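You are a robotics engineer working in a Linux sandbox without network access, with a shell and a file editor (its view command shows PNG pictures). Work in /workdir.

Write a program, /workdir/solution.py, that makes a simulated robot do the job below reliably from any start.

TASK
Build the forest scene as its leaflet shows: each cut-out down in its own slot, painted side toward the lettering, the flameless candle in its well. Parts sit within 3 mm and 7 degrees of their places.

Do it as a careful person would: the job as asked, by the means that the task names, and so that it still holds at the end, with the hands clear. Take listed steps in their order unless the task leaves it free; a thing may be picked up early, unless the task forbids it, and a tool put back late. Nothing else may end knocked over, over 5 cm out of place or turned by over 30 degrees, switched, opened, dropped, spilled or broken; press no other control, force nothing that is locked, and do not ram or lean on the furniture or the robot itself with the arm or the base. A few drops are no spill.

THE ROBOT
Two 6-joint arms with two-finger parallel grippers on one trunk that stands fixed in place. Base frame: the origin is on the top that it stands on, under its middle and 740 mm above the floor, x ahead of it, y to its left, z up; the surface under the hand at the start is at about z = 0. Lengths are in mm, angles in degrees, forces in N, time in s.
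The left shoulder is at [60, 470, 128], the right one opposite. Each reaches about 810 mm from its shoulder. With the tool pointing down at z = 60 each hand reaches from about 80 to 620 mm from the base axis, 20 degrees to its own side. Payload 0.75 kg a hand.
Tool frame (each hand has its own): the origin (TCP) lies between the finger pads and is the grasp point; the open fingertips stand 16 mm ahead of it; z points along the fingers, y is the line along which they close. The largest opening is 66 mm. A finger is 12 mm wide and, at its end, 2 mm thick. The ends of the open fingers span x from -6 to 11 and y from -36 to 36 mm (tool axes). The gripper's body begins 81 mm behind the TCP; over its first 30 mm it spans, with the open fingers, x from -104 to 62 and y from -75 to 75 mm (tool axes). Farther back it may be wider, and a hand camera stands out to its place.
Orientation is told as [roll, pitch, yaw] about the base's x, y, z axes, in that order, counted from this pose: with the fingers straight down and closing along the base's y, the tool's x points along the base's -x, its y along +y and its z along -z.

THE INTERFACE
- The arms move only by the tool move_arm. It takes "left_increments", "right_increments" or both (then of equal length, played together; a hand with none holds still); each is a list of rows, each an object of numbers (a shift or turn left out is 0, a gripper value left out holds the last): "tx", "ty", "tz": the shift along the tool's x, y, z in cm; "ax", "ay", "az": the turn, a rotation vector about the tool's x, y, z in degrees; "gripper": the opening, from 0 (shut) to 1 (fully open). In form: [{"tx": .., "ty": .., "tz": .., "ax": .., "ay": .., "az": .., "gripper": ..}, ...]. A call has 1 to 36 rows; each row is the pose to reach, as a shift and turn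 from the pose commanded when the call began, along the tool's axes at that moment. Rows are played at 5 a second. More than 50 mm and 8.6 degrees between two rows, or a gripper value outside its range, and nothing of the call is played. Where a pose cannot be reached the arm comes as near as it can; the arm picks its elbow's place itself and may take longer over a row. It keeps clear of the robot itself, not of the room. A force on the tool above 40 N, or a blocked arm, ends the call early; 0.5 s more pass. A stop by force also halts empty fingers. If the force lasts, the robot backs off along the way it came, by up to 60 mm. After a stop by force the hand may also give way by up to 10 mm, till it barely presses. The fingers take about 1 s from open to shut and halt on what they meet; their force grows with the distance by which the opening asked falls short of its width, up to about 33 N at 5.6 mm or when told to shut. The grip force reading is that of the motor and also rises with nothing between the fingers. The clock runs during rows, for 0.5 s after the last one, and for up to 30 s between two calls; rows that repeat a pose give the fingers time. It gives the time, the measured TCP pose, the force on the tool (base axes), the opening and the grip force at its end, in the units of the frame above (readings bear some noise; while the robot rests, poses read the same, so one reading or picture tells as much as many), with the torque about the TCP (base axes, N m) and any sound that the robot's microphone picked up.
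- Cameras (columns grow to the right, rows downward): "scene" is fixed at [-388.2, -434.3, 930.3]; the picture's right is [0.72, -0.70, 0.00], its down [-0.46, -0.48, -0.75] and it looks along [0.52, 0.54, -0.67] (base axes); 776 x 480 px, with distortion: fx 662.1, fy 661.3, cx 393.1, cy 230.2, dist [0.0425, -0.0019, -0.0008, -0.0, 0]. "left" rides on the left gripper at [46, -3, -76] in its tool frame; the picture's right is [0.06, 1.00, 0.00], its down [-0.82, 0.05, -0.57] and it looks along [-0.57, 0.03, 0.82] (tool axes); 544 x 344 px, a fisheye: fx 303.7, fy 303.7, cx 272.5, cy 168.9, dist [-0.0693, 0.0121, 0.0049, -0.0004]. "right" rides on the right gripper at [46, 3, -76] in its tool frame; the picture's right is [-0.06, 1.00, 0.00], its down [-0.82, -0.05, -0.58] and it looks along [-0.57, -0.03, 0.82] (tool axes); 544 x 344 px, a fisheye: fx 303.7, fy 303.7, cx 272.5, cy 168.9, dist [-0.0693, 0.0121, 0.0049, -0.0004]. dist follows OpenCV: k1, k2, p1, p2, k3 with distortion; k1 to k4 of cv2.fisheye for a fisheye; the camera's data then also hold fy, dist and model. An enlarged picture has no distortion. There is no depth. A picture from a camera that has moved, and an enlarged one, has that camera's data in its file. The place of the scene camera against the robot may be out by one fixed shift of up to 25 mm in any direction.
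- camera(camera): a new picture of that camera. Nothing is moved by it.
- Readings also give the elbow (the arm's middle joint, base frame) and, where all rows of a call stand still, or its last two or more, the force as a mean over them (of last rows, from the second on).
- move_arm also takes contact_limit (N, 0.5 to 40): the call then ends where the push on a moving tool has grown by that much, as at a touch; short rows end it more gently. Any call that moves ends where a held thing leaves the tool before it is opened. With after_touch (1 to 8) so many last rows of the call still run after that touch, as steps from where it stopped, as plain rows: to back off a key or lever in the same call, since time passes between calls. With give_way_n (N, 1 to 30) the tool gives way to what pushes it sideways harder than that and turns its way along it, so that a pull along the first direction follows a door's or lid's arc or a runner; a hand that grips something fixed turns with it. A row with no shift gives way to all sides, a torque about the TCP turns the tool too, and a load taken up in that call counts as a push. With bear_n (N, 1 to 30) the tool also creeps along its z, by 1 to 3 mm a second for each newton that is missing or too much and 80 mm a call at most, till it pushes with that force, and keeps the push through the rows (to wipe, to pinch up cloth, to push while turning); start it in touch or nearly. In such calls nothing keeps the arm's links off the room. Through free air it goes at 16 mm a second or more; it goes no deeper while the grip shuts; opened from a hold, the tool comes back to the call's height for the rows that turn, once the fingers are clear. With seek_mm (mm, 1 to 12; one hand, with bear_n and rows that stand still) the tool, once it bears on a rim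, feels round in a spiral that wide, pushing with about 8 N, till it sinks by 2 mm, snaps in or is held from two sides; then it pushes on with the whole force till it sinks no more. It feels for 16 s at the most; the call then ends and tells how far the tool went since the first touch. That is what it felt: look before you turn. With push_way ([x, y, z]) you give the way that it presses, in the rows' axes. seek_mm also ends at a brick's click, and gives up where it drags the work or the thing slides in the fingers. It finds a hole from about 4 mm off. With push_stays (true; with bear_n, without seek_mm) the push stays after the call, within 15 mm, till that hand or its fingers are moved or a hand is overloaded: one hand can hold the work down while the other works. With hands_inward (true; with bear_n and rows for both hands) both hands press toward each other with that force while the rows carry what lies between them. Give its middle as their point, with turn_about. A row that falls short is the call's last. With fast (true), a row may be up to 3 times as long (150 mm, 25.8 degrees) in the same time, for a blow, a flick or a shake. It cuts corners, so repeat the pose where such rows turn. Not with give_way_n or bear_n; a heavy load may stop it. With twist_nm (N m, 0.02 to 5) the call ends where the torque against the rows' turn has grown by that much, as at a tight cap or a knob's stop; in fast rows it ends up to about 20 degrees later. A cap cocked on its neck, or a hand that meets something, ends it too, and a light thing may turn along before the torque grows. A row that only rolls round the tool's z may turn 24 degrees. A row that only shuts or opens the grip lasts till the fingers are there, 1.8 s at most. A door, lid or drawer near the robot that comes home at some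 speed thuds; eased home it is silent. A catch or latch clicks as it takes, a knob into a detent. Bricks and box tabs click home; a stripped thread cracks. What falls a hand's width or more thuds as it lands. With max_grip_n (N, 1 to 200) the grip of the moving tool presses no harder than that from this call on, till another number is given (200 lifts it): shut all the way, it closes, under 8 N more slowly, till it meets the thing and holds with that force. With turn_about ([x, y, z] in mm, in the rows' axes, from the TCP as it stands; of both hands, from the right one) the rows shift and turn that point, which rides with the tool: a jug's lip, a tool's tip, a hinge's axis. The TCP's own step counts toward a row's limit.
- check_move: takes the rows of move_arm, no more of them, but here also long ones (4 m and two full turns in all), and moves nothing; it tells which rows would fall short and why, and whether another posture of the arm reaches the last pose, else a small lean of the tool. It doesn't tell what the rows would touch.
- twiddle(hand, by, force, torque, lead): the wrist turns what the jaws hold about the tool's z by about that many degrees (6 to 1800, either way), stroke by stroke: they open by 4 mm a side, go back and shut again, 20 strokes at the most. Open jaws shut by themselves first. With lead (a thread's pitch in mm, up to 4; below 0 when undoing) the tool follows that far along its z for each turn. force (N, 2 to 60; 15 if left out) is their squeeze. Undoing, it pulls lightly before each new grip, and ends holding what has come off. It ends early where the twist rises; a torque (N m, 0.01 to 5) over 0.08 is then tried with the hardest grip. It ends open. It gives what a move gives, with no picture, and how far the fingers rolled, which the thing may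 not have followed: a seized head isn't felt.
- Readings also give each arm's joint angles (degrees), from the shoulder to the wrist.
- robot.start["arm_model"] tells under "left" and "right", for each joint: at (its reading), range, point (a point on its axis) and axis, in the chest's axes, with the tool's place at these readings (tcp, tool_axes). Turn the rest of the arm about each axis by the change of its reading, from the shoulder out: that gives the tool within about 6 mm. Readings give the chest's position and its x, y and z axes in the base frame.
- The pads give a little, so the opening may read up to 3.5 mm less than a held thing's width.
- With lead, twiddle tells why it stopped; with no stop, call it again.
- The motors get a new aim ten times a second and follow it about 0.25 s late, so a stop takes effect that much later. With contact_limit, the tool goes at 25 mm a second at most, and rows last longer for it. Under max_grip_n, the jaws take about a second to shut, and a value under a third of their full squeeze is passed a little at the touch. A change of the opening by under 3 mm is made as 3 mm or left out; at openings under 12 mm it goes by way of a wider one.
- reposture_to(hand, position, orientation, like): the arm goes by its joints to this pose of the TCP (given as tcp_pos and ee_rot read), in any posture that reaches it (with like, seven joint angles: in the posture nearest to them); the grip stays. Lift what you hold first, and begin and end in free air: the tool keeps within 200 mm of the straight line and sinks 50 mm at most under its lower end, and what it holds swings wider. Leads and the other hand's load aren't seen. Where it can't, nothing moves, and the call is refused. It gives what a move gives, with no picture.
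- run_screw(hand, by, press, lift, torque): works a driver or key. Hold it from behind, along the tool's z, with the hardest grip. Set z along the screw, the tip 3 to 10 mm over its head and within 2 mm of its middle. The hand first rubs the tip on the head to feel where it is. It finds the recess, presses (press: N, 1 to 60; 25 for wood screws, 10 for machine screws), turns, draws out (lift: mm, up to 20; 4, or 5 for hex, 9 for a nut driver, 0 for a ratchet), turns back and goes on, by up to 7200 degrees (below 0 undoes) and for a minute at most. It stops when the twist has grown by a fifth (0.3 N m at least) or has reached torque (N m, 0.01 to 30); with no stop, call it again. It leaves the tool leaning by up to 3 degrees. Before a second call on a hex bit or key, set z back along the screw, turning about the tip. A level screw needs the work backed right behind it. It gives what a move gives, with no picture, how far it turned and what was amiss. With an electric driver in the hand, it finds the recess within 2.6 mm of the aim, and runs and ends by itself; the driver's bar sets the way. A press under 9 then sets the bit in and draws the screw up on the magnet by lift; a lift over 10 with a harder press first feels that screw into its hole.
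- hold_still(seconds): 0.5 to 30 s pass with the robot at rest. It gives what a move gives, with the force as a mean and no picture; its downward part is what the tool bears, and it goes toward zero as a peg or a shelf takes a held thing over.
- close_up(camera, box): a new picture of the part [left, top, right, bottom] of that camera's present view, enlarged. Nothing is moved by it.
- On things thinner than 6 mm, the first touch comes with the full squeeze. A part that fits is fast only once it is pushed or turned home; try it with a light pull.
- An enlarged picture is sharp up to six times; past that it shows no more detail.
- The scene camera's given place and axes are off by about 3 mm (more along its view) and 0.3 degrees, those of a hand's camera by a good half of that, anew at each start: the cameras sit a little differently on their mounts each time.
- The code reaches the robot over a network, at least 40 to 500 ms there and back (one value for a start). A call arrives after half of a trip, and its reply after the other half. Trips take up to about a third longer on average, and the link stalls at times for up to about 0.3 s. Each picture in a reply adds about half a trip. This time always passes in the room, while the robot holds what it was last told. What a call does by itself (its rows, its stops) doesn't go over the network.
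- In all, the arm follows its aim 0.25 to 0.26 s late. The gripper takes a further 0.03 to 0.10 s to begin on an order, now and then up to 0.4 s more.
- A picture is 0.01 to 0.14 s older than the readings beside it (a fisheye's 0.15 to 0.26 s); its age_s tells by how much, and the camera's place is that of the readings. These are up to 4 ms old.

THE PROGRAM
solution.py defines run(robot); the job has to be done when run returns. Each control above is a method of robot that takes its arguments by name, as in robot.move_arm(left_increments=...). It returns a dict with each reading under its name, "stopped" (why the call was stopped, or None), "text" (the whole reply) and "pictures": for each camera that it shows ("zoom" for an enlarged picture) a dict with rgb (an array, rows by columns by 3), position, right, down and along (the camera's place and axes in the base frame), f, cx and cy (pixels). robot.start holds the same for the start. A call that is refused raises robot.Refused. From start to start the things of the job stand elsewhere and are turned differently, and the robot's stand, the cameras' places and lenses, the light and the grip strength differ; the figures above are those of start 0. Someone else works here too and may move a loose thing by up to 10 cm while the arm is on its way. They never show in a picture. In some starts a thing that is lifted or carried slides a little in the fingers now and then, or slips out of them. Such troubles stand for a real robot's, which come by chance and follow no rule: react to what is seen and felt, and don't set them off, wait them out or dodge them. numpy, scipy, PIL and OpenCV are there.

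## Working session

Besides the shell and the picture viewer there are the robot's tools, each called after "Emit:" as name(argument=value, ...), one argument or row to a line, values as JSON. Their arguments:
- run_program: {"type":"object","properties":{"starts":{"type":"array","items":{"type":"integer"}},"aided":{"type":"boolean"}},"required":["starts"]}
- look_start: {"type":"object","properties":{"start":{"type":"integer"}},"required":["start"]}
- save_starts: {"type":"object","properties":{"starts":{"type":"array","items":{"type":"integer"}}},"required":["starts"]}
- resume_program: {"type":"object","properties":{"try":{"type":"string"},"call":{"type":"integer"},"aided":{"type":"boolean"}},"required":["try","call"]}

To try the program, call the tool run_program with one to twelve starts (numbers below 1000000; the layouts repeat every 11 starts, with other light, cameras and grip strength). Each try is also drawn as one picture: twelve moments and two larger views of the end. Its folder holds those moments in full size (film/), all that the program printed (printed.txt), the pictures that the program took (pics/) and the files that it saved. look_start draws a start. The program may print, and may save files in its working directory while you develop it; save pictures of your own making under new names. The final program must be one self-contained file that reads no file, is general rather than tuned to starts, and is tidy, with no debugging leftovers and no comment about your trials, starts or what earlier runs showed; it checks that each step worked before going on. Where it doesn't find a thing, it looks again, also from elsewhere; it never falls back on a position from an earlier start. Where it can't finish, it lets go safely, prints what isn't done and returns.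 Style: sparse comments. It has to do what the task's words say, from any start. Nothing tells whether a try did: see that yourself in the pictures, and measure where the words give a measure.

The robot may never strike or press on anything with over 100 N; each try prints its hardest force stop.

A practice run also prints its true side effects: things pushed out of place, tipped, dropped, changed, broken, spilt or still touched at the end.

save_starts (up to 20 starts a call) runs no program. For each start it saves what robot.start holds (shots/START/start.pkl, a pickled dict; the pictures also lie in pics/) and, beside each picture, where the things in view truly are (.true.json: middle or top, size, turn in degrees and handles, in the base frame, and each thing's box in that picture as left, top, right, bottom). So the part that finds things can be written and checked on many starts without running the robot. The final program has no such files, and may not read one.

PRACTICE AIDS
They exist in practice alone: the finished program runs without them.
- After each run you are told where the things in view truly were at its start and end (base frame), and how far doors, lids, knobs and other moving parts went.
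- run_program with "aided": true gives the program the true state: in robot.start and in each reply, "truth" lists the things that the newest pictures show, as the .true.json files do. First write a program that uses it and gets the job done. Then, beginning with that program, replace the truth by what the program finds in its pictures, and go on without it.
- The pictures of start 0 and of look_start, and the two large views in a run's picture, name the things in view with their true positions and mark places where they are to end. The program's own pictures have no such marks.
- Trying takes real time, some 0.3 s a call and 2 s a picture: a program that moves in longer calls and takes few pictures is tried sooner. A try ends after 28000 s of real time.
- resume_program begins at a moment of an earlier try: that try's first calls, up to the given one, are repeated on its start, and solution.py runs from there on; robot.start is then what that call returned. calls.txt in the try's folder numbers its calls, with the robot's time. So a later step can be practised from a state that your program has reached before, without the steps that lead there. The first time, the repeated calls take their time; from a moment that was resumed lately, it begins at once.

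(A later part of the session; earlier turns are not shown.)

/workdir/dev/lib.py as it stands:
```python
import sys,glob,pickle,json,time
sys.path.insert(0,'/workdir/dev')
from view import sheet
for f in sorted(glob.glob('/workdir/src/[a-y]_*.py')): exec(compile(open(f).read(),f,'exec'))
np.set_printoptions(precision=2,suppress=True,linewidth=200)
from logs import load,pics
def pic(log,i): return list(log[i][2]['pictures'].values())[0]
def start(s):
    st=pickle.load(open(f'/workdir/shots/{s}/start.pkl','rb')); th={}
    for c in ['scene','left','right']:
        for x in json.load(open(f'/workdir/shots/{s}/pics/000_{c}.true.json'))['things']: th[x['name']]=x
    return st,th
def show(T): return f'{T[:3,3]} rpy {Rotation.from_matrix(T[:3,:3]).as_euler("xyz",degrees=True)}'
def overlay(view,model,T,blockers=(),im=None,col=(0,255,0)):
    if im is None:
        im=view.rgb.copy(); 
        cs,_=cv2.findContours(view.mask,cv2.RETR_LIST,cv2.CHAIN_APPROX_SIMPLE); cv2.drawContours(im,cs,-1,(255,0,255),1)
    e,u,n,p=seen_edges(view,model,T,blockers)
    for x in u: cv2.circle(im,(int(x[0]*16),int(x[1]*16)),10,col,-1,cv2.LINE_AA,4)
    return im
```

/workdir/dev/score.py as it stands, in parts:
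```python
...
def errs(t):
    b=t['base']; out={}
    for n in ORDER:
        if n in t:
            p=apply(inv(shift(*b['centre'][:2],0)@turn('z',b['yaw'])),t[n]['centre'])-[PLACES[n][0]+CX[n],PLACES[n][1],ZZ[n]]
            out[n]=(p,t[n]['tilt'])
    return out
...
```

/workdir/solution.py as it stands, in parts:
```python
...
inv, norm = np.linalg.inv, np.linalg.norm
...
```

View /workdir/runs/033_start209/film.png

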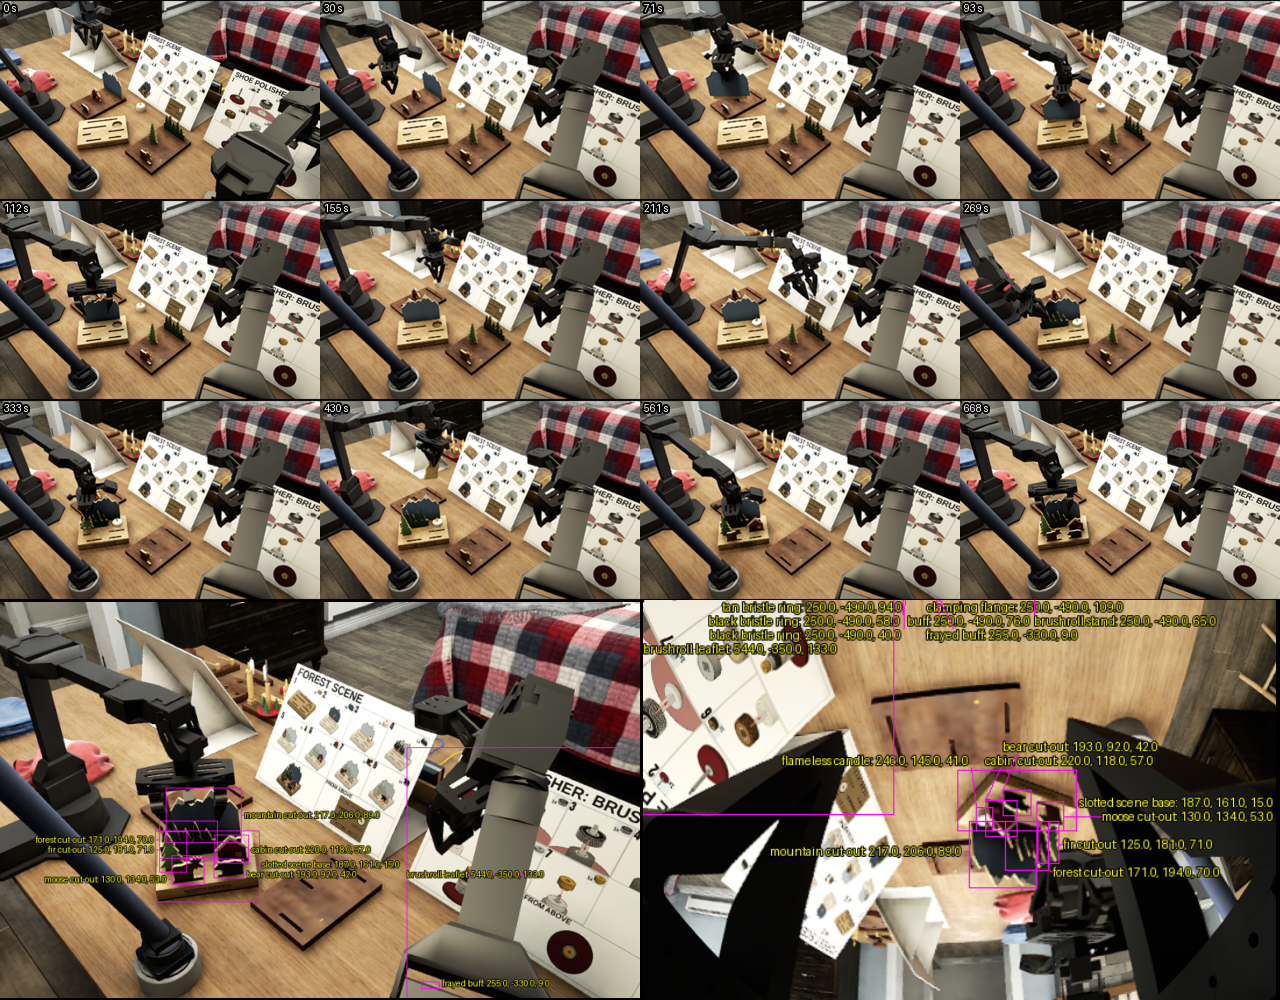

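Emit:
run_program(
  starts=[311,312,313,314,315,316,317,318,319,320,321],
)

```text
start 311: the program ran to its end; ended at 593 s after 284 calls; force stops 0; side effects: none; picture: runs/034_start311/film.png
truly, at the start (base frame, mm): slotted scene base middle [130.0, 184.0, 15.0], turned 105.0 degrees; mountain cut-out middle [375.0, 400.0, 77.0], turned -90.0 degrees; forest cut-out middle [375.0, 0.0, 58.0], turned -90.0 degrees; fir cut-out middle [290.0, 30.0, 59.0], turned -90.0 degrees; cabin cut-out middle [290.0, 415.0, 45.0], turned -90.0 degrees; moose cut-out middle [205.0, -22.0, 41.0], turned -90.0 degrees; bear cut-out middle [205.0, 372.0, 30.0], turned -90.0 degrees; flameless candle middle [329.0, 216.0, 23.0], turned 168.0 degrees; brass thumb nut middle [250.0, -440.0, 124.0], turned -154.0 degrees; clamping flange middle [251.0, -439.0, 109.0], turned -91.0 degrees; tan bristle ring middle [251.0, -439.0, 94.0], turned -91.0 degrees; buff middle [250.0, -439.0, 76.0], turned -90.0 degrees; black bristle ring middle [250.0, -440.0, 58.0], turned -90.0 degrees; black bristle ring middle [250.0, -440.0, 40.0], turned -90.0 degrees; brushroll stand middle [250.0, -440.0, 65.0], turned -90.0 degrees; brushroll leaflet middle [544.0, -300.0, 133.0], turned -90.0 degrees
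truly, at the end (base frame, mm): slotted scene base middle [129.0, 184.0, 15.0], turned 105.0 degrees; mountain cut-out middle [78.0, 169.0, 89.0], turned 105.0 degrees; forest cut-out middle [121.0, 148.0, 70.0], turned 106.0 degrees; fir cut-out middle [163.0, 128.0, 71.0], turned 105.0 degrees; cabin cut-out middle [133.0, 238.0, 57.0], turned 105.0 degrees; moose cut-out middle [190.0, 166.0, 53.0], turned 105.0 degrees; bear cut-out middle [170.0, 239.0, 42.0], turned 105.0 degrees; flameless candle middle [97.0, 235.0, 41.0], turned 109.0 degrees; brass thumb nut middle [250.0, -440.0, 124.0], turned -154.0 degrees; clamping flange middle [251.0, -439.0, 109.0], turned -91.0 degrees; tan bristle ring middle [251.0, -439.0, 94.0], turned -91.0 degrees; buff middle [250.0, -439.0, 76.0], turned -90.0 degrees; forest scene leaflet middle [509.0, 283.0, 133.0], turned -87.0 degrees; black bristle ring middle [250.0, -440.0, 58.0], turned -90.0 degrees; black bristle ring middle [250.0, -440.0, 40.0], turned -90.0 degrees; frayed buff middle [255.0, -280.0, 9.0], turned -70.0 degrees
The forest scene is built.

start 312: the program ran to its end; ended at 615 s after 304 calls; force stops 0; side effects: none; picture: runs/034_start312/film.png
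truly, at the start (base frame, mm): slotted scene base middle [177.0, 212.0, 15.0], turned -38.0 degrees; mountain cut-out middle [375.0, 400.0, 77.0], turned -90.0 degrees; forest cut-out middle [375.0, 0.0, 58.0], turned -90.0 degrees; fir cut-out middle [290.0, 30.0, 59.0], turned -90.0 degrees; cabin cut-out middle [290.0, 415.0, 45.0], turned -90.0 degrees; moose cut-out middle [205.0, -22.0, 41.0], turned -90.0 degrees; bear cut-out middle [205.0, 372.0, 30.0], turned -90.0 degrees; flameless candle middle [347.0, 166.0, 23.0], turned -108.0 degrees; brass thumb nut middle [251.0, -440.0, 124.0], turned -160.0 degrees; clamping flange middle [251.0, -439.0, 109.0], turned -91.0 degrees; tan bristle ring middle [251.0, -439.0, 94.0], turned -91.0 degrees; buff middle [251.0, -439.0, 76.0], turned -91.0 degrees; black bristle ring middle [251.0, -440.0, 58.0], turned -91.0 degrees; black bristle ring middle [251.0, -440.0, 40.0], turned -91.0 degrees; brushroll stand middle [251.0, -440.0, 65.0], turned -91.0 degrees; brushroll leaflet middle [544.0, -300.0, 133.0], turned -90.0 degrees
truly, at the end (base frame, mm): slotted scene base middle [177.0, 212.0, 15.0], turned -38.0 degrees; mountain cut-out middle [210.0, 255.0, 89.0], turned -37.0 degrees; forest cut-out middle [163.0, 246.0, 70.0], turned -38.0 degrees; fir cut-out middle [117.0, 236.0, 71.0], turned -38.0 degrees; cabin cut-out middle [207.0, 166.0, 57.0], turned -38.0 degrees; moose cut-out middle [118.0, 189.0, 53.0], turned -38.0 degrees; bear cut-out middle [177.0, 144.0, 42.0], turned -38.0 degrees; flameless candle middle [234.0, 192.0, 41.0], turned 83.0 degrees; brass thumb nut middle [251.0, -440.0, 124.0], turned -160.0 degrees; clamping flange middle [251.0, -439.0, 109.0], turned -91.0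 degrees; tan bristle ring middle [251.0, -439.0, 94.0], turned -91.0 degrees; buff middle [251.0, -439.0, 76.0], turned -91.0 degrees; black bristle ring middle [251.0, -440.0, 58.0], turned -91.0 degrees; black bristle ring middle [251.0, -440.0, 40.0], turned -91.0 degrees; frayed buff middle [255.0, -280.0, 9.0], turned -70.0 degrees; brushroll stand middle [251.0, -440.0, 65.0], turned -91.0 degrees
Trouble: the candle is not where it was
The forest scene is built.

start 313: the program ran to its end; ended at 619 s after 289 calls; force stops 0; side effects: none; picture: runs/034_start313/film.png
truly, at the start (base frame, mm): slotted scene base middle [98.0, 176.0, 15.0], turned -50.0 degrees; mountain cut-out middle [375.0, 400.0, 77.0], turned -90.0 degrees; forest cut-out middle [375.0, 0.0, 58.0], turned -90.0 degrees; fir cut-out middle [290.0, 30.0, 59.0], turned -90.0 degrees; cabin cut-out middle [290.0, 415.0, 45.0], turned -90.0 degrees; moose cut-out middle [205.0, -22.0, 41.0], turned -90.0 degrees; bear cut-out middle [205.0, 372.0, 30.0], turned -90.0 degrees; flameless candle middle [336.0, 173.0, 23.0], turned -159.0 degrees; brass thumb nut middle [250.0, -440.0, 124.0], turned -67.0 degrees; clamping flange middle [250.0, -440.0, 109.0], turned -90.0 degrees; tan bristle ring middle [250.0, -440.0, 94.0], turned -89.0 degrees; buff middle [250.0, -440.0, 76.0], turned -89.0 degrees; black bristle ring middle [250.0, -440.0, 58.0], turned -90.0 degrees; black bristle ring middle [250.0, -440.0, 40.0], turned -90.0 degrees; brushroll stand middle [250.0, -440.0, 65.0], turned -90.0 degrees; brushroll leaflet middle [544.0, -300.0, 133.0], turned -90.0 degrees
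truly, at the end (base frame, mm): slotted scene base middle [98.0, 176.0, 15.0], turned -50.0 degrees; mountain cut-out middle [139.0, 210.0, 89.0], turned -50.0 degrees; forest cut-out middle [91.0, 211.0, 70.0], turned -50.0 degrees; fir cut-out middle [44.0, 211.0, 71.0], turned -50.0 degrees; cabin cut-out middle [118.0, 124.0, 57.0], turned -50.0 degrees; moose cut-out middle [35.0, 166.0, 53.0], turned -49.0 degrees; bear cut-out middle [85.0, 108.0, 42.0], turned -49.0 degrees; flameless candle middle [149.0, 143.0, 41.0], turned -4.0 degrees; brass thumb nut middle [250.0, -440.0, 124.0], turned -67.0 degrees; clamping flange middle [250.0, -440.0, 109.0], turned -90.0 degrees; tan bristle ring middle [250.0, -440.0, 94.0], turned -89.0 degrees; buff middle [250.0, -440.0, 76.0], turned -89.0 degrees; black bristle ring middle [250.0, -440.0, 58.0], turned -90.0 degrees; black bristle ring middle [250.0, -440.0, 40.0], turned -90.0 degrees; frayed buff middle [255.0, -280.0, 9.0], turned -70.0 degrees; brushroll stand middle [250.0, -440.0, 65.0], turned -90.0 degrees
Trouble: the candle is not where it was
The forest scene is built.

start 314: the program ran to its end; ended at 591 s after 301 calls; force stops 0; side effects: none; picture: runs/034_start314/film.png
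truly, at the start (base frame, mm): slotted scene base middle [136.0, 209.0, 15.0], turned -50.0 degrees; mountain cut-out middle [375.0, 400.0, 77.0], turned -90.0 degrees; forest cut-out middle [375.0, 0.0, 58.0], turned -90.0 degrees; fir cut-out middle [290.0, 30.0, 59.0], turned -90.0 degrees; cabin cut-out middle [290.0, 415.0, 45.0], turned -90.0 degrees; moose cut-out middle [205.0, -22.0, 41.0], turned -90.0 degrees; bear cut-out middle [205.0, 372.0, 30.0], turned -90.0 degrees; flameless candle middle [139.0, -16.0, 23.0], turned 10.0 degrees; brass thumb nut middle [250.0, -440.0, 124.0], turned -64.0 degrees; clamping flange middle [250.0, -440.0, 109.0], turned -90.0 degrees; tan bristle ring middle [250.0, -440.0, 94.0], turned -90.0 degrees; buff middle [250.0, -440.0, 76.0], turned -90.0 degrees; black bristle ring middle [250.0, -440.0, 58.0], turned -90.0 degrees; black bristle ring middle [250.0, -440.0, 40.0], turned -90.0 degrees; brushroll stand middle [250.0, -440.0, 65.0], turned -90.0 degrees; brushroll leaflet middle [544.0, -300.0, 133.0], turned -90.0 degrees
truly, at the end (base frame, mm): slotted scene base middle [136.0, 209.0, 15.0], turned -50.0 degrees; mountain cut-out middle [178.0, 243.0, 89.0], turned -50.0 degrees; forest cut-out middle [129.0, 245.0, 70.0], turned -50.0 degrees; fir cut-out middle [82.0, 245.0, 71.0], turned -50.0 degrees; cabin cut-out middle [155.0, 158.0, 57.0], turned -50.0 degrees; moose cut-out middle [74.0, 199.0, 53.0], turned -50.0 degrees; bear cut-out middle [122.0, 141.0, 42.0], turned -50.0 degrees; flameless candle middle [186.0, 175.0, 41.0], turned 33.0 degrees; brass thumb nut middle [250.0, -440.0, 124.0], turned -64.0 degrees; clamping flange middle [250.0, -440.0, 109.0], turned -90.0 degrees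; tan bristle ring middle [250.0, -440.0, 94.0], turned -90.0 degrees; buff middle [250.0, -440.0, 76.0], turned -90.0 degrees; black bristle ring middle [250.0, -440.0, 58.0], turned -90.0 degrees; black bristle ring middle [250.0, -440.0, 40.0], turned -90.0 degrees; frayed buff middle [255.0, -280.0, 9.0], turned -70.0 degrees; brushroll stand middle [250.0, -440.0, 65.0], turned -90.0 degrees
The forest scene is built.

start 315: the program ran to its end; ended at 520 s after 296 calls; force stops 0; side effects: none; picture: runs/034_start315/film.png
truly, at the start (base frame, mm): slotted scene base middle [204.0, 203.0, 15.0], turned -53.0 degrees; mountain cut-out middle [375.0, 400.0, 77.0], turned -90.0 degrees; forest cut-out middle [375.0, 0.0, 58.0], turned -90.0 degrees; fir cut-out middle [290.0, 30.0, 59.0], turned -90.0 degrees; cabin cut-out middle [290.0, 415.0, 45.0], turned -90.0 degrees; moose cut-out middle [205.0, -22.0, 41.0], turned -90.0 degrees; bear cut-out middle [205.0, 372.0, 30.0], turned -90.0 degrees; flameless candle middle [369.0, 129.0, 23.0], turned 76.0 degrees; brass thumb nut middle [250.0, -439.0, 124.0], turned -150.0 degrees; clamping flange middle [251.0, -439.0, 109.0], turned -91.0 degrees; tan bristle ring middle [251.0, -439.0, 94.0], turned -91.0 degrees; buff middle [250.0, -439.0, 76.0], turned -90.0 degrees; black bristle ring middle [250.0, -439.0, 58.0], turned -90.0 degrees; black bristle ring middle [250.0, -439.0, 40.0], turned -90.0 degrees; brushroll stand middle [250.0, -439.0, 65.0], turned -91.0 degrees; brushroll leaflet middle [544.0, -300.0, 133.0], turned -90.0 degrees
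truly, at the end (base frame, mm): slotted scene base middle [205.0, 201.0, 15.0], turned -53.0 degrees; mountain cut-out middle [248.0, 234.0, 89.0], turned -53.0 degrees; forest cut-out middle [201.0, 237.0, 70.0], turned -53.0 degrees; fir cut-out middle [153.0, 240.0, 71.0], turned -53.0 degrees; cabin cut-out middle [222.0, 149.0, 57.0], turned -53.0 degrees; moose cut-out middle [143.0, 194.0, 53.0], turned -53.0 degrees; bear cut-out middle [188.0, 134.0, 42.0], turned -53.0 degrees; flameless candle middle [254.0, 166.0, 41.0], turned 38.0 degrees; brass thumb nut middle [250.0, -439.0, 124.0], turned -150.0 degrees; clamping flange middle [251.0, -439.0, 109.0], turned -91.0 degrees; tan bristle ring middle [251.0, -439.0, 94.0], turned -91.0 degrees; buff middle [250.0, -439.0, 76.0], turned -90.0 degrees; black bristle ring middle [250.0, -439.0, 58.0], turned -90.0 degrees; black bristle ring middle [250.0, -439.0, 40.0], turned -90.0 degrees; frayed buff middle [255.0, -280.0, 9.0], turned -70.0 degrees; brushroll stand middle [250.0, -439.0, 65.0], turned -91.0 degrees
The forest scene is built.

start 316: the program ran to its end; ended at 516 s after 297 calls; force stops 0; side effects: none; picture: runs/034_start316/film.png
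truly, at the start (base frame, mm): slotted scene base middle [199.0, 203.0, 15.0], turned 150.0 degrees; mountain cut-out middle [375.0, 400.0, 77.0], turned -90.0 degrees; forest cut-out middle [375.0, 0.0, 58.0], turned -90.0 degrees; fir cut-out middle [290.0, 30.0, 59.0], turned -90.0 degrees; cabin cut-out middle [290.0, 415.0, 45.0], turned -90.0 degrees; moose cut-out middle [205.0, -22.0, 41.0], turned -90.0 degrees; bear cut-out middle [205.0, 372.0, 30.0], turned -90.0 degrees; flameless candle middle [147.0, 31.0, 23.0], turned 138.0 degrees; brass thumb nut middle [250.0, -440.0, 124.0], turned -67.0 degrees; clamping flange middle [250.0, -441.0, 109.0], turned -90.0 degrees; tan bristle ring middle [250.0, -440.0, 94.0], turned -90.0 degrees; buff middle [250.0, -440.0, 76.0], turned -90.0 degrees; black bristle ring middle [250.0, -440.0, 58.0], turned -90.0 degrees; black bristle ring middle [250.0, -440.0, 40.0], turned -90.0 degrees; brushroll stand middle [250.0, -440.0, 65.0], turned -90.0 degrees; brushroll leaflet middle [544.0, -300.0, 133.0], turned -90.0 degrees
truly, at the end (base frame, mm): slotted scene base middle [199.0, 203.0, 15.0], turned 150.0 degrees; mountain cut-out middle [172.0, 157.0, 89.0], turned 150.0 degrees; forest cut-out middle [218.0, 172.0, 70.0], turned 150.0 degrees; fir cut-out middle [262.0, 188.0, 71.0], turned 150.0 degrees; cabin cut-out middle [163.0, 244.0, 57.0], turned 150.0 degrees; moose cut-out middle [254.0, 233.0, 53.0], turned 150.0 degrees; bear cut-out middle [189.0, 271.0, 42.0], turned 150.0 degrees; flameless candle middle [140.0, 216.0, 41.0], turned 62.0 degrees; brass thumb nut middle [250.0, -440.0, 124.0], turned -67.0 degrees; clamping flange middle [250.0, -441.0, 109.0], turned -90.0 degrees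; tan bristle ring middle [250.0, -440.0, 94.0], turned -90.0 degrees; buff middle [250.0, -440.0, 76.0], turned -90.0 degrees; black bristle ring middle [250.0, -440.0, 58.0], turned -90.0 degrees; forest scene leaflet middle [551.0, 312.0, 133.0], turned -92.0 degrees; black bristle ring middle [250.0, -440.0, 40.0], turned -90.0 degrees; frayed buff middle [255.0, -280.0, 9.0], turned -70.0 degrees
The forest scene is built.

start 317: the program ran to its end; ended at 565 s after 312 calls; force stops 0; side effects: none; picture: runs/034_start317/film.png
truly, at the start (base frame, mm): slotted scene base middle [145.0, 150.0, 15.0], turned 81.0 degrees; mountain cut-out middle [375.0, 350.0, 77.0], turned -90.0 degrees; forest cut-out middle [375.0, -50.0, 58.0], turned -90.0 degrees; fir cut-out middle [290.0, -20.0, 59.0], turned -90.0 degrees; cabin cut-out middle [290.0, 365.0, 45.0], turned -90.0 degrees; moose cut-out middle [205.0, -72.0, 41.0], turned -90.0 degrees; bear cut-out middle [205.0, 322.0, 30.0], turned -90.0 degrees; flameless candle middle [150.0, 326.0, 23.0], turned 110.0 degrees; brass thumb nut middle [250.0, -490.0, 124.0], turned -70.0 degrees; clamping flange middle [250.0, -490.0, 109.0], turned -90.0 degrees; tan bristle ring middle [250.0, -490.0, 94.0], turned -90.0 degrees; buff middle [250.0, -490.0, 76.0], turned -90.0 degrees; black bristle ring middle [250.0, -490.0, 58.0], turned -90.0 degrees; black bristle ring middle [250.0, -490.0, 40.0], turned -90.0 degrees; brushroll leaflet middle [544.0, -350.0, 133.0], turned -90.0 degrees; brushroll stand middle [250.0, -490.0, 65.0], turned -90.0 degrees
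truly, at the end (base frame, mm): slotted scene base middle [145.0, 150.0, 15.0], turned 81.0 degrees; mountain cut-out middle [92.0, 159.0, 89.0], turned 81.0 degrees; forest cut-out middle [122.0, 122.0, 70.0], turned 81.0 degrees; fir cut-out middle [153.0, 86.0, 71.0], turned 81.0 degrees; cabin cut-out middle [171.0, 199.0, 57.0], turned 81.0 degrees; moose cut-out middle [193.0, 110.0, 53.0], turned 81.0 degrees; bear cut-out middle [205.0, 184.0, 42.0], turned 81.0 degrees; flameless candle middle [137.0, 210.0, 41.0], turned -126.0 degrees; forest scene leaflet middle [525.0, 97.0, 133.0], turned -83.0 degrees; black bristle ring middle [250.0, -490.0, 58.0], turned -90.0 degrees; frayed buff middle [255.0, -330.0, 9.0], turned -70.0 degrees; black bristle ring middle [250.0, -490.0, 40.0], turned -90.0 degrees; brushroll stand middle [250.0, -490.0, 65.0], turned -90.0 degrees; brushroll leaflet middle [544.0, -350.0, 133.0], turned -90.0 degrees
The forest scene is built.

start 318: the program ran to its end; ended at 529 s after 285 calls; force stops 0; side effects: none; picture: runs/034_start318/film.png
truly, at the start (base frame, mm): slotted scene base middle [160.0, 173.0, 15.0], turned 117.0 degrees; mountain cut-out middle [375.0, 400.0, 77.0], turned -90.0 degrees; forest cut-out middle [375.0, 0.0, 58.0], turned -90.0 degrees; fir cut-out middle [290.0, 30.0, 59.0], turned -90.0 degrees; cabin cut-out middle [290.0, 415.0, 45.0], turned -90.0 degrees; moose cut-out middle [205.0, -22.0, 41.0], turned -90.0 degrees; bear cut-out middle [205.0, 372.0, 30.0], turned -90.0 degrees; flameless candle middle [198.0, -148.0, 23.0], turned -75.0 degrees; brass thumb nut middle [250.0, -440.0, 124.0], turned -64.0 degrees; clamping flange middle [250.0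, -440.0, 109.0], turned -90.0 degrees; tan bristle ring middle [250.0, -440.0, 94.0], turned -89.0 degrees; buff middle [250.0, -440.0, 76.0], turned -89.0 degrees; black bristle ring middle [250.0, -440.0, 58.0], turned -90.0 degrees; black bristle ring middle [250.0, -440.0, 40.0], turned -90.0 degrees; brushroll stand middle [250.0, -440.0, 65.0], turned -90.0 degrees; brushroll leaflet middle [544.0, -300.0, 133.0], turned -90.0 degrees
truly, at the end (base frame, mm): slotted scene base middle [160.0, 173.0, 15.0], turned 117.0 degrees; mountain cut-out middle [112.0, 148.0, 89.0], turned 117.0 degrees; forest cut-out middle [159.0, 136.0, 70.0], turned 117.0 degrees; fir cut-out middle [204.0, 126.0, 71.0], turned 117.0 degrees; cabin cut-out middle [153.0, 227.0, 57.0], turned 117.0 degrees; moose cut-out middle [223.0, 168.0, 53.0], turned 117.0 degrees; bear cut-out middle [189.0, 236.0, 42.0], turned 117.0 degrees; flameless candle middle [118.0, 216.0, 41.0], turned -138.0 degrees; brass thumb nut middle [250.0, -440.0, 124.0], turned -64.0 degrees; clamping flange middle [250.0, -440.0, 109.0], turned -90.0 degrees; tan bristle ring middle [250.0, -440.0, 94.0], turned -89.0 degrees; forest scene leaflet middle [556.0, 180.0, 133.0], turned -91.0 degrees; frayed buff middle [255.0, -280.0, 9.0], turned -70.0 degrees; brushroll stand middle [250.0, -440.0, 65.0], turned -90.0 degrees; brushroll leaflet middle [544.0, -300.0, 133.0], turned -90.0 degrees
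The forest scene is built.

start 319: the program ran to its end; ended at 593 s after 293 calls; force stops 0; side effects: none; picture: runs/034_start319/film.png
truly, at the start (base frame, mm): slotted scene base middle [186.0, 163.0, 15.0], turned -34.0 degrees; mountain cut-out middle [375.0, 350.0, 77.0], turned -90.0 degrees; forest cut-out middle [375.0, -50.0, 58.0], turned -90.0 degrees; fir cut-out middle [290.0, -20.0, 59.0], turned -90.0 degrees; cabin cut-out middle [290.0, 365.0, 45.0], turned -90.0 degrees; moose cut-out middle [205.0, -72.0, 41.0], turned -90.0 degrees; bear cut-out middle [205.0, 322.0, 30.0], turned -90.0 degrees; flameless candle middle [399.0, 178.0, 23.0], turned -154.0 degrees; brass thumb nut middle [250.0, -490.0, 124.0], turned -77.0 degrees; clamping flange middle [250.0, -490.0, 109.0], turned -90.0 degrees; tan bristle ring middle [250.0, -490.0, 94.0], turned -90.0 degrees; buff middle [250.0, -490.0, 76.0], turned -90.0 degrees; black bristle ring middle [250.0, -490.0, 58.0], turned -90.0 degrees; black bristle ring middle [250.0, -490.0, 40.0], turned -90.0 degrees; brushroll leaflet middle [544.0, -350.0, 133.0], turned -90.0 degrees; brushroll stand middle [250.0, -490.0, 65.0], turned -90.0 degrees
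truly, at the end (base frame, mm): slotted scene base middle [186.0, 163.0, 15.0], turned -34.0 degrees; mountain cut-out middle [216.0, 209.0, 89.0], turned -34.0 degrees; forest cut-out middle [170.0, 196.0, 70.0], turned -34.0 degrees; fir cut-out middle [124.0, 183.0, 71.0], turned -34.0 degrees; cabin cut-out middle [219.0, 120.0, 57.0], turned -34.0 degrees; moose cut-out middle [129.0, 137.0, 53.0], turned -34.0 degrees; bear cut-out middle [192.0, 94.0, 42.0], turned -33.0 degrees; flameless candle middle [244.0, 146.0, 41.0], turned -39.0 degrees; clamping flange middle [250.0, -490.0, 109.0], turned -90.0 degrees; tan bristle ring middle [250.0, -490.0, 94.0], turned -90.0 degrees; buff middle [250.0, -490.0, 76.0], turned -90.0 degrees; black bristle ring middle [250.0, -490.0, 58.0], turned -90.0 degrees; frayed buff middle [255.0, -330.0, 9.0], turned -70.0 degrees; black bristle ring middle [250.0, -490.0, 40.0], turned -90.0 degrees; brushroll stand middle [250.0, -490.0, 65.0], turned -90.0 degrees; brushroll leaflet middle [544.0, -350.0, 133.0], turned -90.0 degrees
The forest scene is built.

start 320: the program ran to its end; ended at 468 s after 287 calls; force stops 0; side effects: none; picture: runs/034_start320/film.png
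truly, at the start (base frame, mm): slotted scene base middle [115.0, 198.0, 15.0], turned 147.0 degrees; mountain cut-out middle [375.0, 400.0, 77.0], turned -90.0 degrees; forest cut-out middle [375.0, 0.0, 58.0], turned -90.0 degrees; fir cut-out middle [290.0, 30.0, 59.0], turned -90.0 degrees; cabin cut-out middle [290.0, 415.0, 45.0], turned -90.0 degrees; moose cut-out middle [205.0, -23.0, 41.0], turned -90.0 degrees; bear cut-out middle [205.0, 372.0, 30.0], turned -90.0 degrees; flameless candle middle [287.0, 220.0, 23.0], turned 167.0 degrees; frayed buff middle [255.0, -280.0, 9.0], turned -70.0 degrees; forest scene leaflet middle [541.0, 288.0, 133.0], turned -91.0 degrees; brushroll leaflet middle [544.0, -300.0, 133.0], turned -90.0 degrees
truly, at the end (base frame, mm): slotted scene base middle [115.0, 198.0, 15.0], turned 147.0 degrees; mountain cut-out middle [85.0, 153.0, 89.0], turned 147.0 degrees; forest cut-out middle [131.0, 166.0, 70.0], turned 147.0 degrees; fir cut-out middle [176.0, 180.0, 71.0], turned 147.0 degrees; cabin cut-out middle [81.0, 241.0, 57.0], turned 147.0 degrees; moose cut-out middle [171.0, 226.0, 53.0], turned 147.0 degrees; bear cut-out middle [107.0, 267.0, 42.0], turned 147.0 degrees; flameless candle middle [56.0, 214.0, 41.0], turned -150.0 degrees; brass thumb nut middle [250.0, -439.0, 124.0], turned -140.0 degrees; clamping flange middle [251.0, -439.0, 109.0], turned -91.0 degrees; tan bristle ring middle [251.0, -439.0, 94.0], turned -91.0 degrees; frayed buff middle [255.0, -280.0, 9.0], turned -70.0 degrees; brushroll stand middle [250.0, -439.0, 65.0], turned -91.0 degrees; forest scene leaflet middle [541.0, 288.0, 133.0], turned -91.0 degrees; brushroll leaflet middle [544.0, -300.0, 133.0], turned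 -90.0 degrees
The forest scene is built.

start 321: the program ran to its end; ended at 462 s after 279 calls; force stops 0; side effects: none; picture: runs/034_start321/film.png
truly, at the start (base frame, mm): slotted scene base middle [169.0, 214.0, 15.0], turned -179.0 degrees; mountain cut-out middle [375.0, 400.0, 77.0], turned -90.0 degrees; forest cut-out middle [375.0, 0.0, 58.0], turned -90.0 degrees; fir cut-out middle [290.0, 30.0, 59.0], turned -90.0 degrees; cabin cut-out middle [290.0, 415.0, 45.0], turned -90.0 degrees; moose cut-out middle [205.0, -22.0, 41.0], turned -90.0 degrees; bear cut-out middle [205.0, 372.0, 30.0], turned -90.0 degrees; flameless candle middle [356.0, 262.0, 23.0], turned 31.0 degrees; brass thumb nut middle [250.0, -440.0, 124.0], turned -65.0 degrees; clamping flange middle [250.0, -440.0, 109.0], turned -90.0 degrees; tan bristle ring middle [250.0, -440.0, 94.0], turned -90.0 degrees; buff middle [250.0, -440.0, 76.0], turned -90.0 degrees; black bristle ring middle [250.0, -440.0, 58.0], turned -90.0 degrees; black bristle ring middle [250.0, -440.0, 40.0], turned -89.0 degrees; brushroll stand middle [250.0, -440.0, 65.0], turned -90.0 degrees; brushroll leaflet middle [544.0, -300.0, 133.0], turned -90.0 degrees
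truly, at the end (base frame, mm): slotted scene base middle [169.0, 214.0, 15.0], turned -179.0 degrees; mountain cut-out middle [170.0, 160.0, 89.0], turned -179.0 degrees; forest cut-out middle [201.0, 196.0, 70.0], turned -179.0 degrees; fir cut-out middle [231.0, 233.0, 71.0], turned -179.0 degrees; cabin cut-out middle [117.0, 231.0, 57.0], turned -179.0 degrees; moose cut-out middle [201.0, 268.0, 53.0], turned -179.0 degrees; bear cut-out middle [125.0, 267.0, 42.0], turned -179.0 degrees; flameless candle middle [111.0, 194.0, 41.0], turned 49.0 degrees; brass thumb nut middle [250.0, -440.0, 124.0], turned -65.0 degrees; clamping flange middle [250.0, -440.0, 109.0], turned -90.0 degrees; tan bristle ring middle [250.0, -440.0, 94.0], turned -90.0 degrees; buff middle [250.0, -440.0, 76.0], turned -90.0 degrees; black bristle ring middle [250.0, -440.0, 58.0], turned -90.0 degrees; black bristle ring middle [250.0, -440.0, 40.0], turned -89.0 degrees; frayed buff middle [255.0, -280.0, 9.0], turned -70.0 degrees; brushroll stand middle [250.0, -440.0, 65.0], turned -90.0 degrees
The forest scene is built.
```

```bash
cd /workdir; cat dev/score.py
```

```text
"""Timeline of seated parts from the truth of aided runs."""
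exec(open('/workdir/dev/lib.py').read())
CX={n:(min(x for x,z in o)+max(x for x,z in o))/2 for n,o in OUTLINES.items()}; CX['candle']=0
ZZ=dict(mountain=89,forest=70,fir=71,cabin=57,moose=53,bear=42,candle=41)
def errs(t):
    b=t['base']; out={}
    for n in ORDER:
        if n in t:
            p=apply(inv(shift(*b['centre'][:2],0)@turn('z',b['yaw'])),t[n]['centre'])-[PLACES[n][0]+CX[n],PLACES[n][1],ZZ[n]]
            out[n]=(p,t[n]['tilt'])
    return out
if __name__=='__main__':
  for d in sorted(sum((glob.glob(f'/workdir/runs/{r}*') for r in sys.argv[1:]),[])):
    try: log=pickle.load(open(d+'/log.pkl','rb'))
    except Exception: continue
    t={}; seated={}; ev=[]; b0=None
    for i,(n,k,o) in enumerate(log):
        if isinstance(o,str): continue
        for x in o.get('truth',[]):
            if any(w in x['name'] for w in ('cut-out','candle','scene base')): t[x['name'].replace(' cut-out','').split()[-1]]=x
        if 'base' not in t: continue
        if b0 is None or norm(np.subtract(t['base']['centre'],b0))>2.5:
            if b0 is not None: ev.append(f"{i}:base{t['base']['centre'][:2]}")
            b0=t['base']['centre']
        for n,(p,tilt) in errs(t).items():
            if n not in seated and norm(p)<6 and o.get('left_width',0)>(42 if n=='candle' else 10): seated[n]=0
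            if n in seated and abs(tilt-seated[n])>=2: ev.append(f'{i}:{n} tilt {tilt} y {p[1]:.1f}'); seated[n]=tilt
    print(d.split('/')[-1],' '.join(f'{n[:3]} {norm(p):.1f}/{a}' for n,(p,a) in errs(t).items()),'|',*ev)
```

```bash
cd /workdir; cat > dev/score_034.py <<'E'
exec(open('/workdir/dev/score.py').read().split("if __name__")[0])
N=['mountain','forest','fir','cabin','moose','bear','candle']
D={
311:[(129,184,15,105),(78,169,89,105),(121,148,70,106),(163,128,71,105),(133,238,57,105),(190,166,53,105),(170,239,42,105),(97,235,41,0)],
312:[(177,212,15,-38),(210,255,89,-37),(163,246,70,-38),(117,236,71,-38),(207,166,57,-38),(118,189,53,-38),(177,144,42,-38),(234,192,41,0)],
313:[(98,176,15,-50),(139,210,89,-50),(91,211,70,-50),(44,211,71,-50),(118,124,57,-50),(35,166,53,-49),(85,108,42,-49),(149,143,41,0)],
314:[(136,209,15,-50),(178,243,89,-50),(129,245,70,-50),(82,245,71,-50),(155,158,57,-50),(74,199,53,-50),(122,141,42,-50),(186,175,41,0)],
315:[(205,201,15,-53),(248,234,89,-53),(201,237,70,-53),(153,240,71,-53),(222,149,57,-53),(143,194,53,-53),(188,134,42,-53),(254,166,41,0)],
316:[(199,203,15,150),(172,157,89,150),(218,172,70,150),(262,188,71,150),(163,244,57,150),(254,233,53,150),(189,271,42,150),(140,216,41,0)],
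317:[(145,150,15,81),(92,159,89,81),(122,122,70,81),(153,86,71,81),(171,199,57,81),(193,110,53,81),(205,184,42,81),(137,210,41,0)],
318:[(160,173,15,117),(112,148,89,117),(159,136,70,117),(204,126,71,117),(153,227,57,117),(223,168,53,117),(189,236,42,117),(118,216,41,0)],
319:[(186,163,15,-34),(216,209,89,-34),(170,196,70,-34),(124,183,71,-34),(219,120,57,-34),(129,137,53,-34),(192,94,42,-33),(244,146,41,0)],
320:[(115,198,15,147),(85,153,89,147),(131,166,70,147),(176,180,71,147),(81,241,57,147),(171,226,53,147),(107,267,42,147),(56,214,41,0)],
321:[(169,214,15,-179),(170,160,89,-179),(201,196,70,-179),(231,233,71,-179),(117,231,57,-179),(201,268,53,-179),(125,267,42,-179),(111,194,41,0)]}
for s,r in D.items():
    t={'base':dict(centre=r[0][:3],yaw=r[0][3])}
    for n,v in zip(N,r[1:]): t[n]=dict(centre=np.array(v[:3],float),tilt=0)
    e=errs(t)
    print(s,' '.join(f'{n[:4]} {norm(p):.1f}' for n,(p,_) in e.items()),'| max yaw',max(abs(v[3]-r[0][3]) for v in r[1:7]))
E
python dev/score_034.py; cmp solution.py runs/034_start311/solution.py && echo unchanged; grep -nE "open\(|pickle|imwrite|truth|\.save" solution.py
```

```text
311 moun 1.5 cand 0.5 fore 1.2 fir 1.0 cabi 0.9 moos 0.7 bear 0.5 | max yaw 1
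312 moun 0.5 cand 1.5 fore 0.2 fir 0.1 cabi 0.2 moos 0.5 bear 1.2 | max yaw 1
313 moun 0.8 cand 0.2 fore 1.1 fir 1.0 cabi 0.7 moos 0.8 bear 0.8 | max yaw 1
314 moun 1.0 cand 1.6 fore 0.2 fir 0.4 cabi 0.8 moos 0.3 bear 0.4 | max yaw 0
315 moun 0.5 cand 0.6 fore 1.0 fir 0.4 cabi 0.4 moos 0.8 bear 0.3 | max yaw 0
316 moun 0.8 cand 0.5 fore 0.7 fir 0.5 cabi 0.6 moos 0.5 bear 0.4 | max yaw 0
317 moun 0.6 cand 0.7 fore 0.8 fir 0.1 cabi 0.5 moos 0.6 bear 0.1 | max yaw 0
318 moun 0.5 cand 0.6 fore 0.6 fir 0.2 cabi 0.8 moos 0.6 bear 0.4 | max yaw 0
319 moun 1.2 cand 0.5 fore 0.5 fir 0.6 cabi 1.0 moos 0.6 bear 0.6 | max yaw 1
320 moun 0.7 cand 0.7 fore 1.2 fir 1.0 cabi 0.5 moos 0.8 bear 1.4 | max yaw 0
321 moun 0.1 cand 1.0 fore 0.6 fir 0.3 cabi 0.3 moos 0.7 bear 0.2 | max yaw 0
unchanged
```

View /workdir/runs/034_start312/film.png

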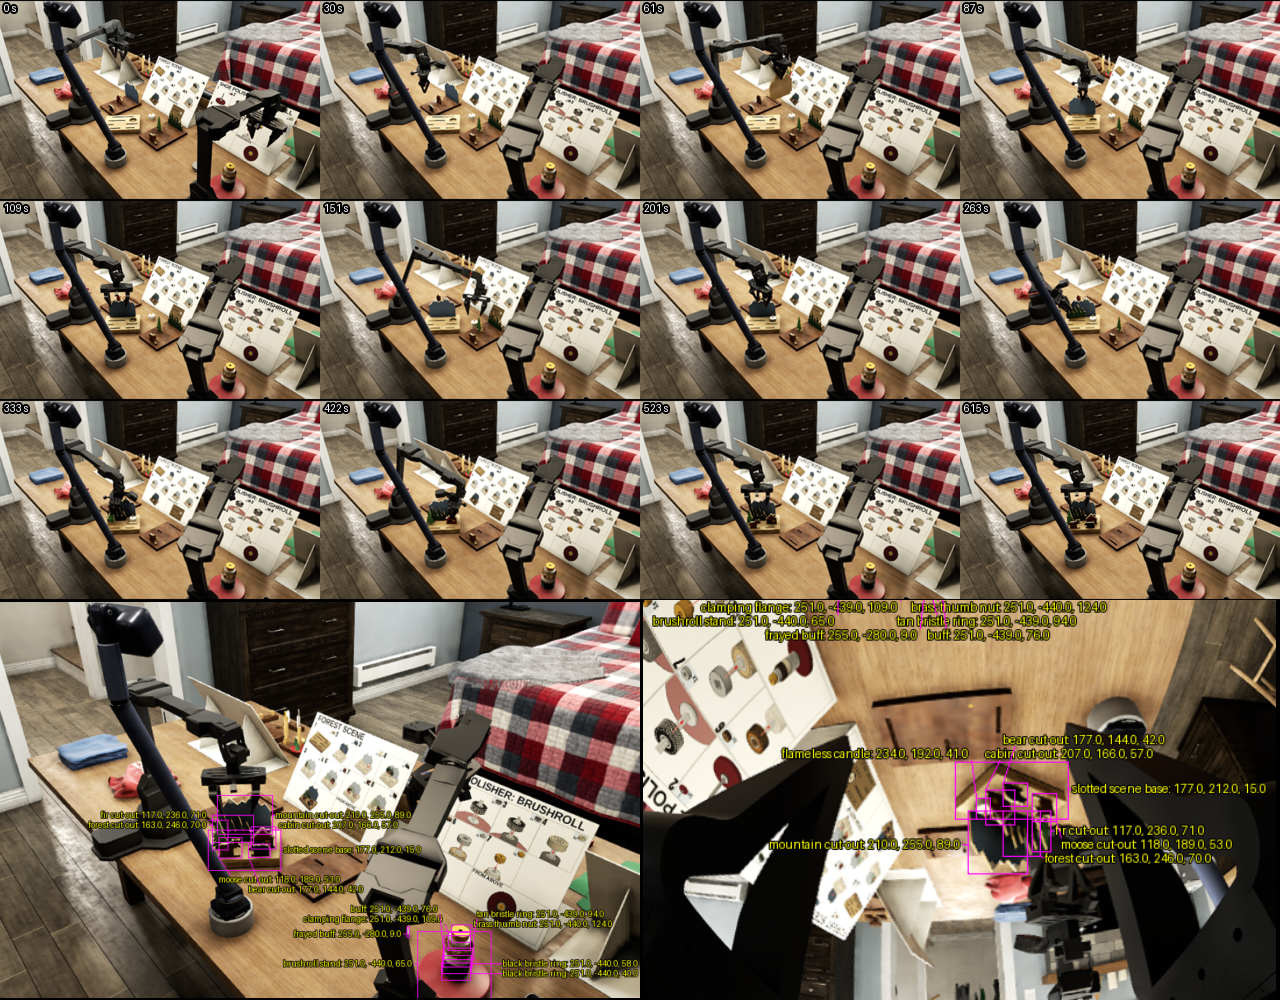

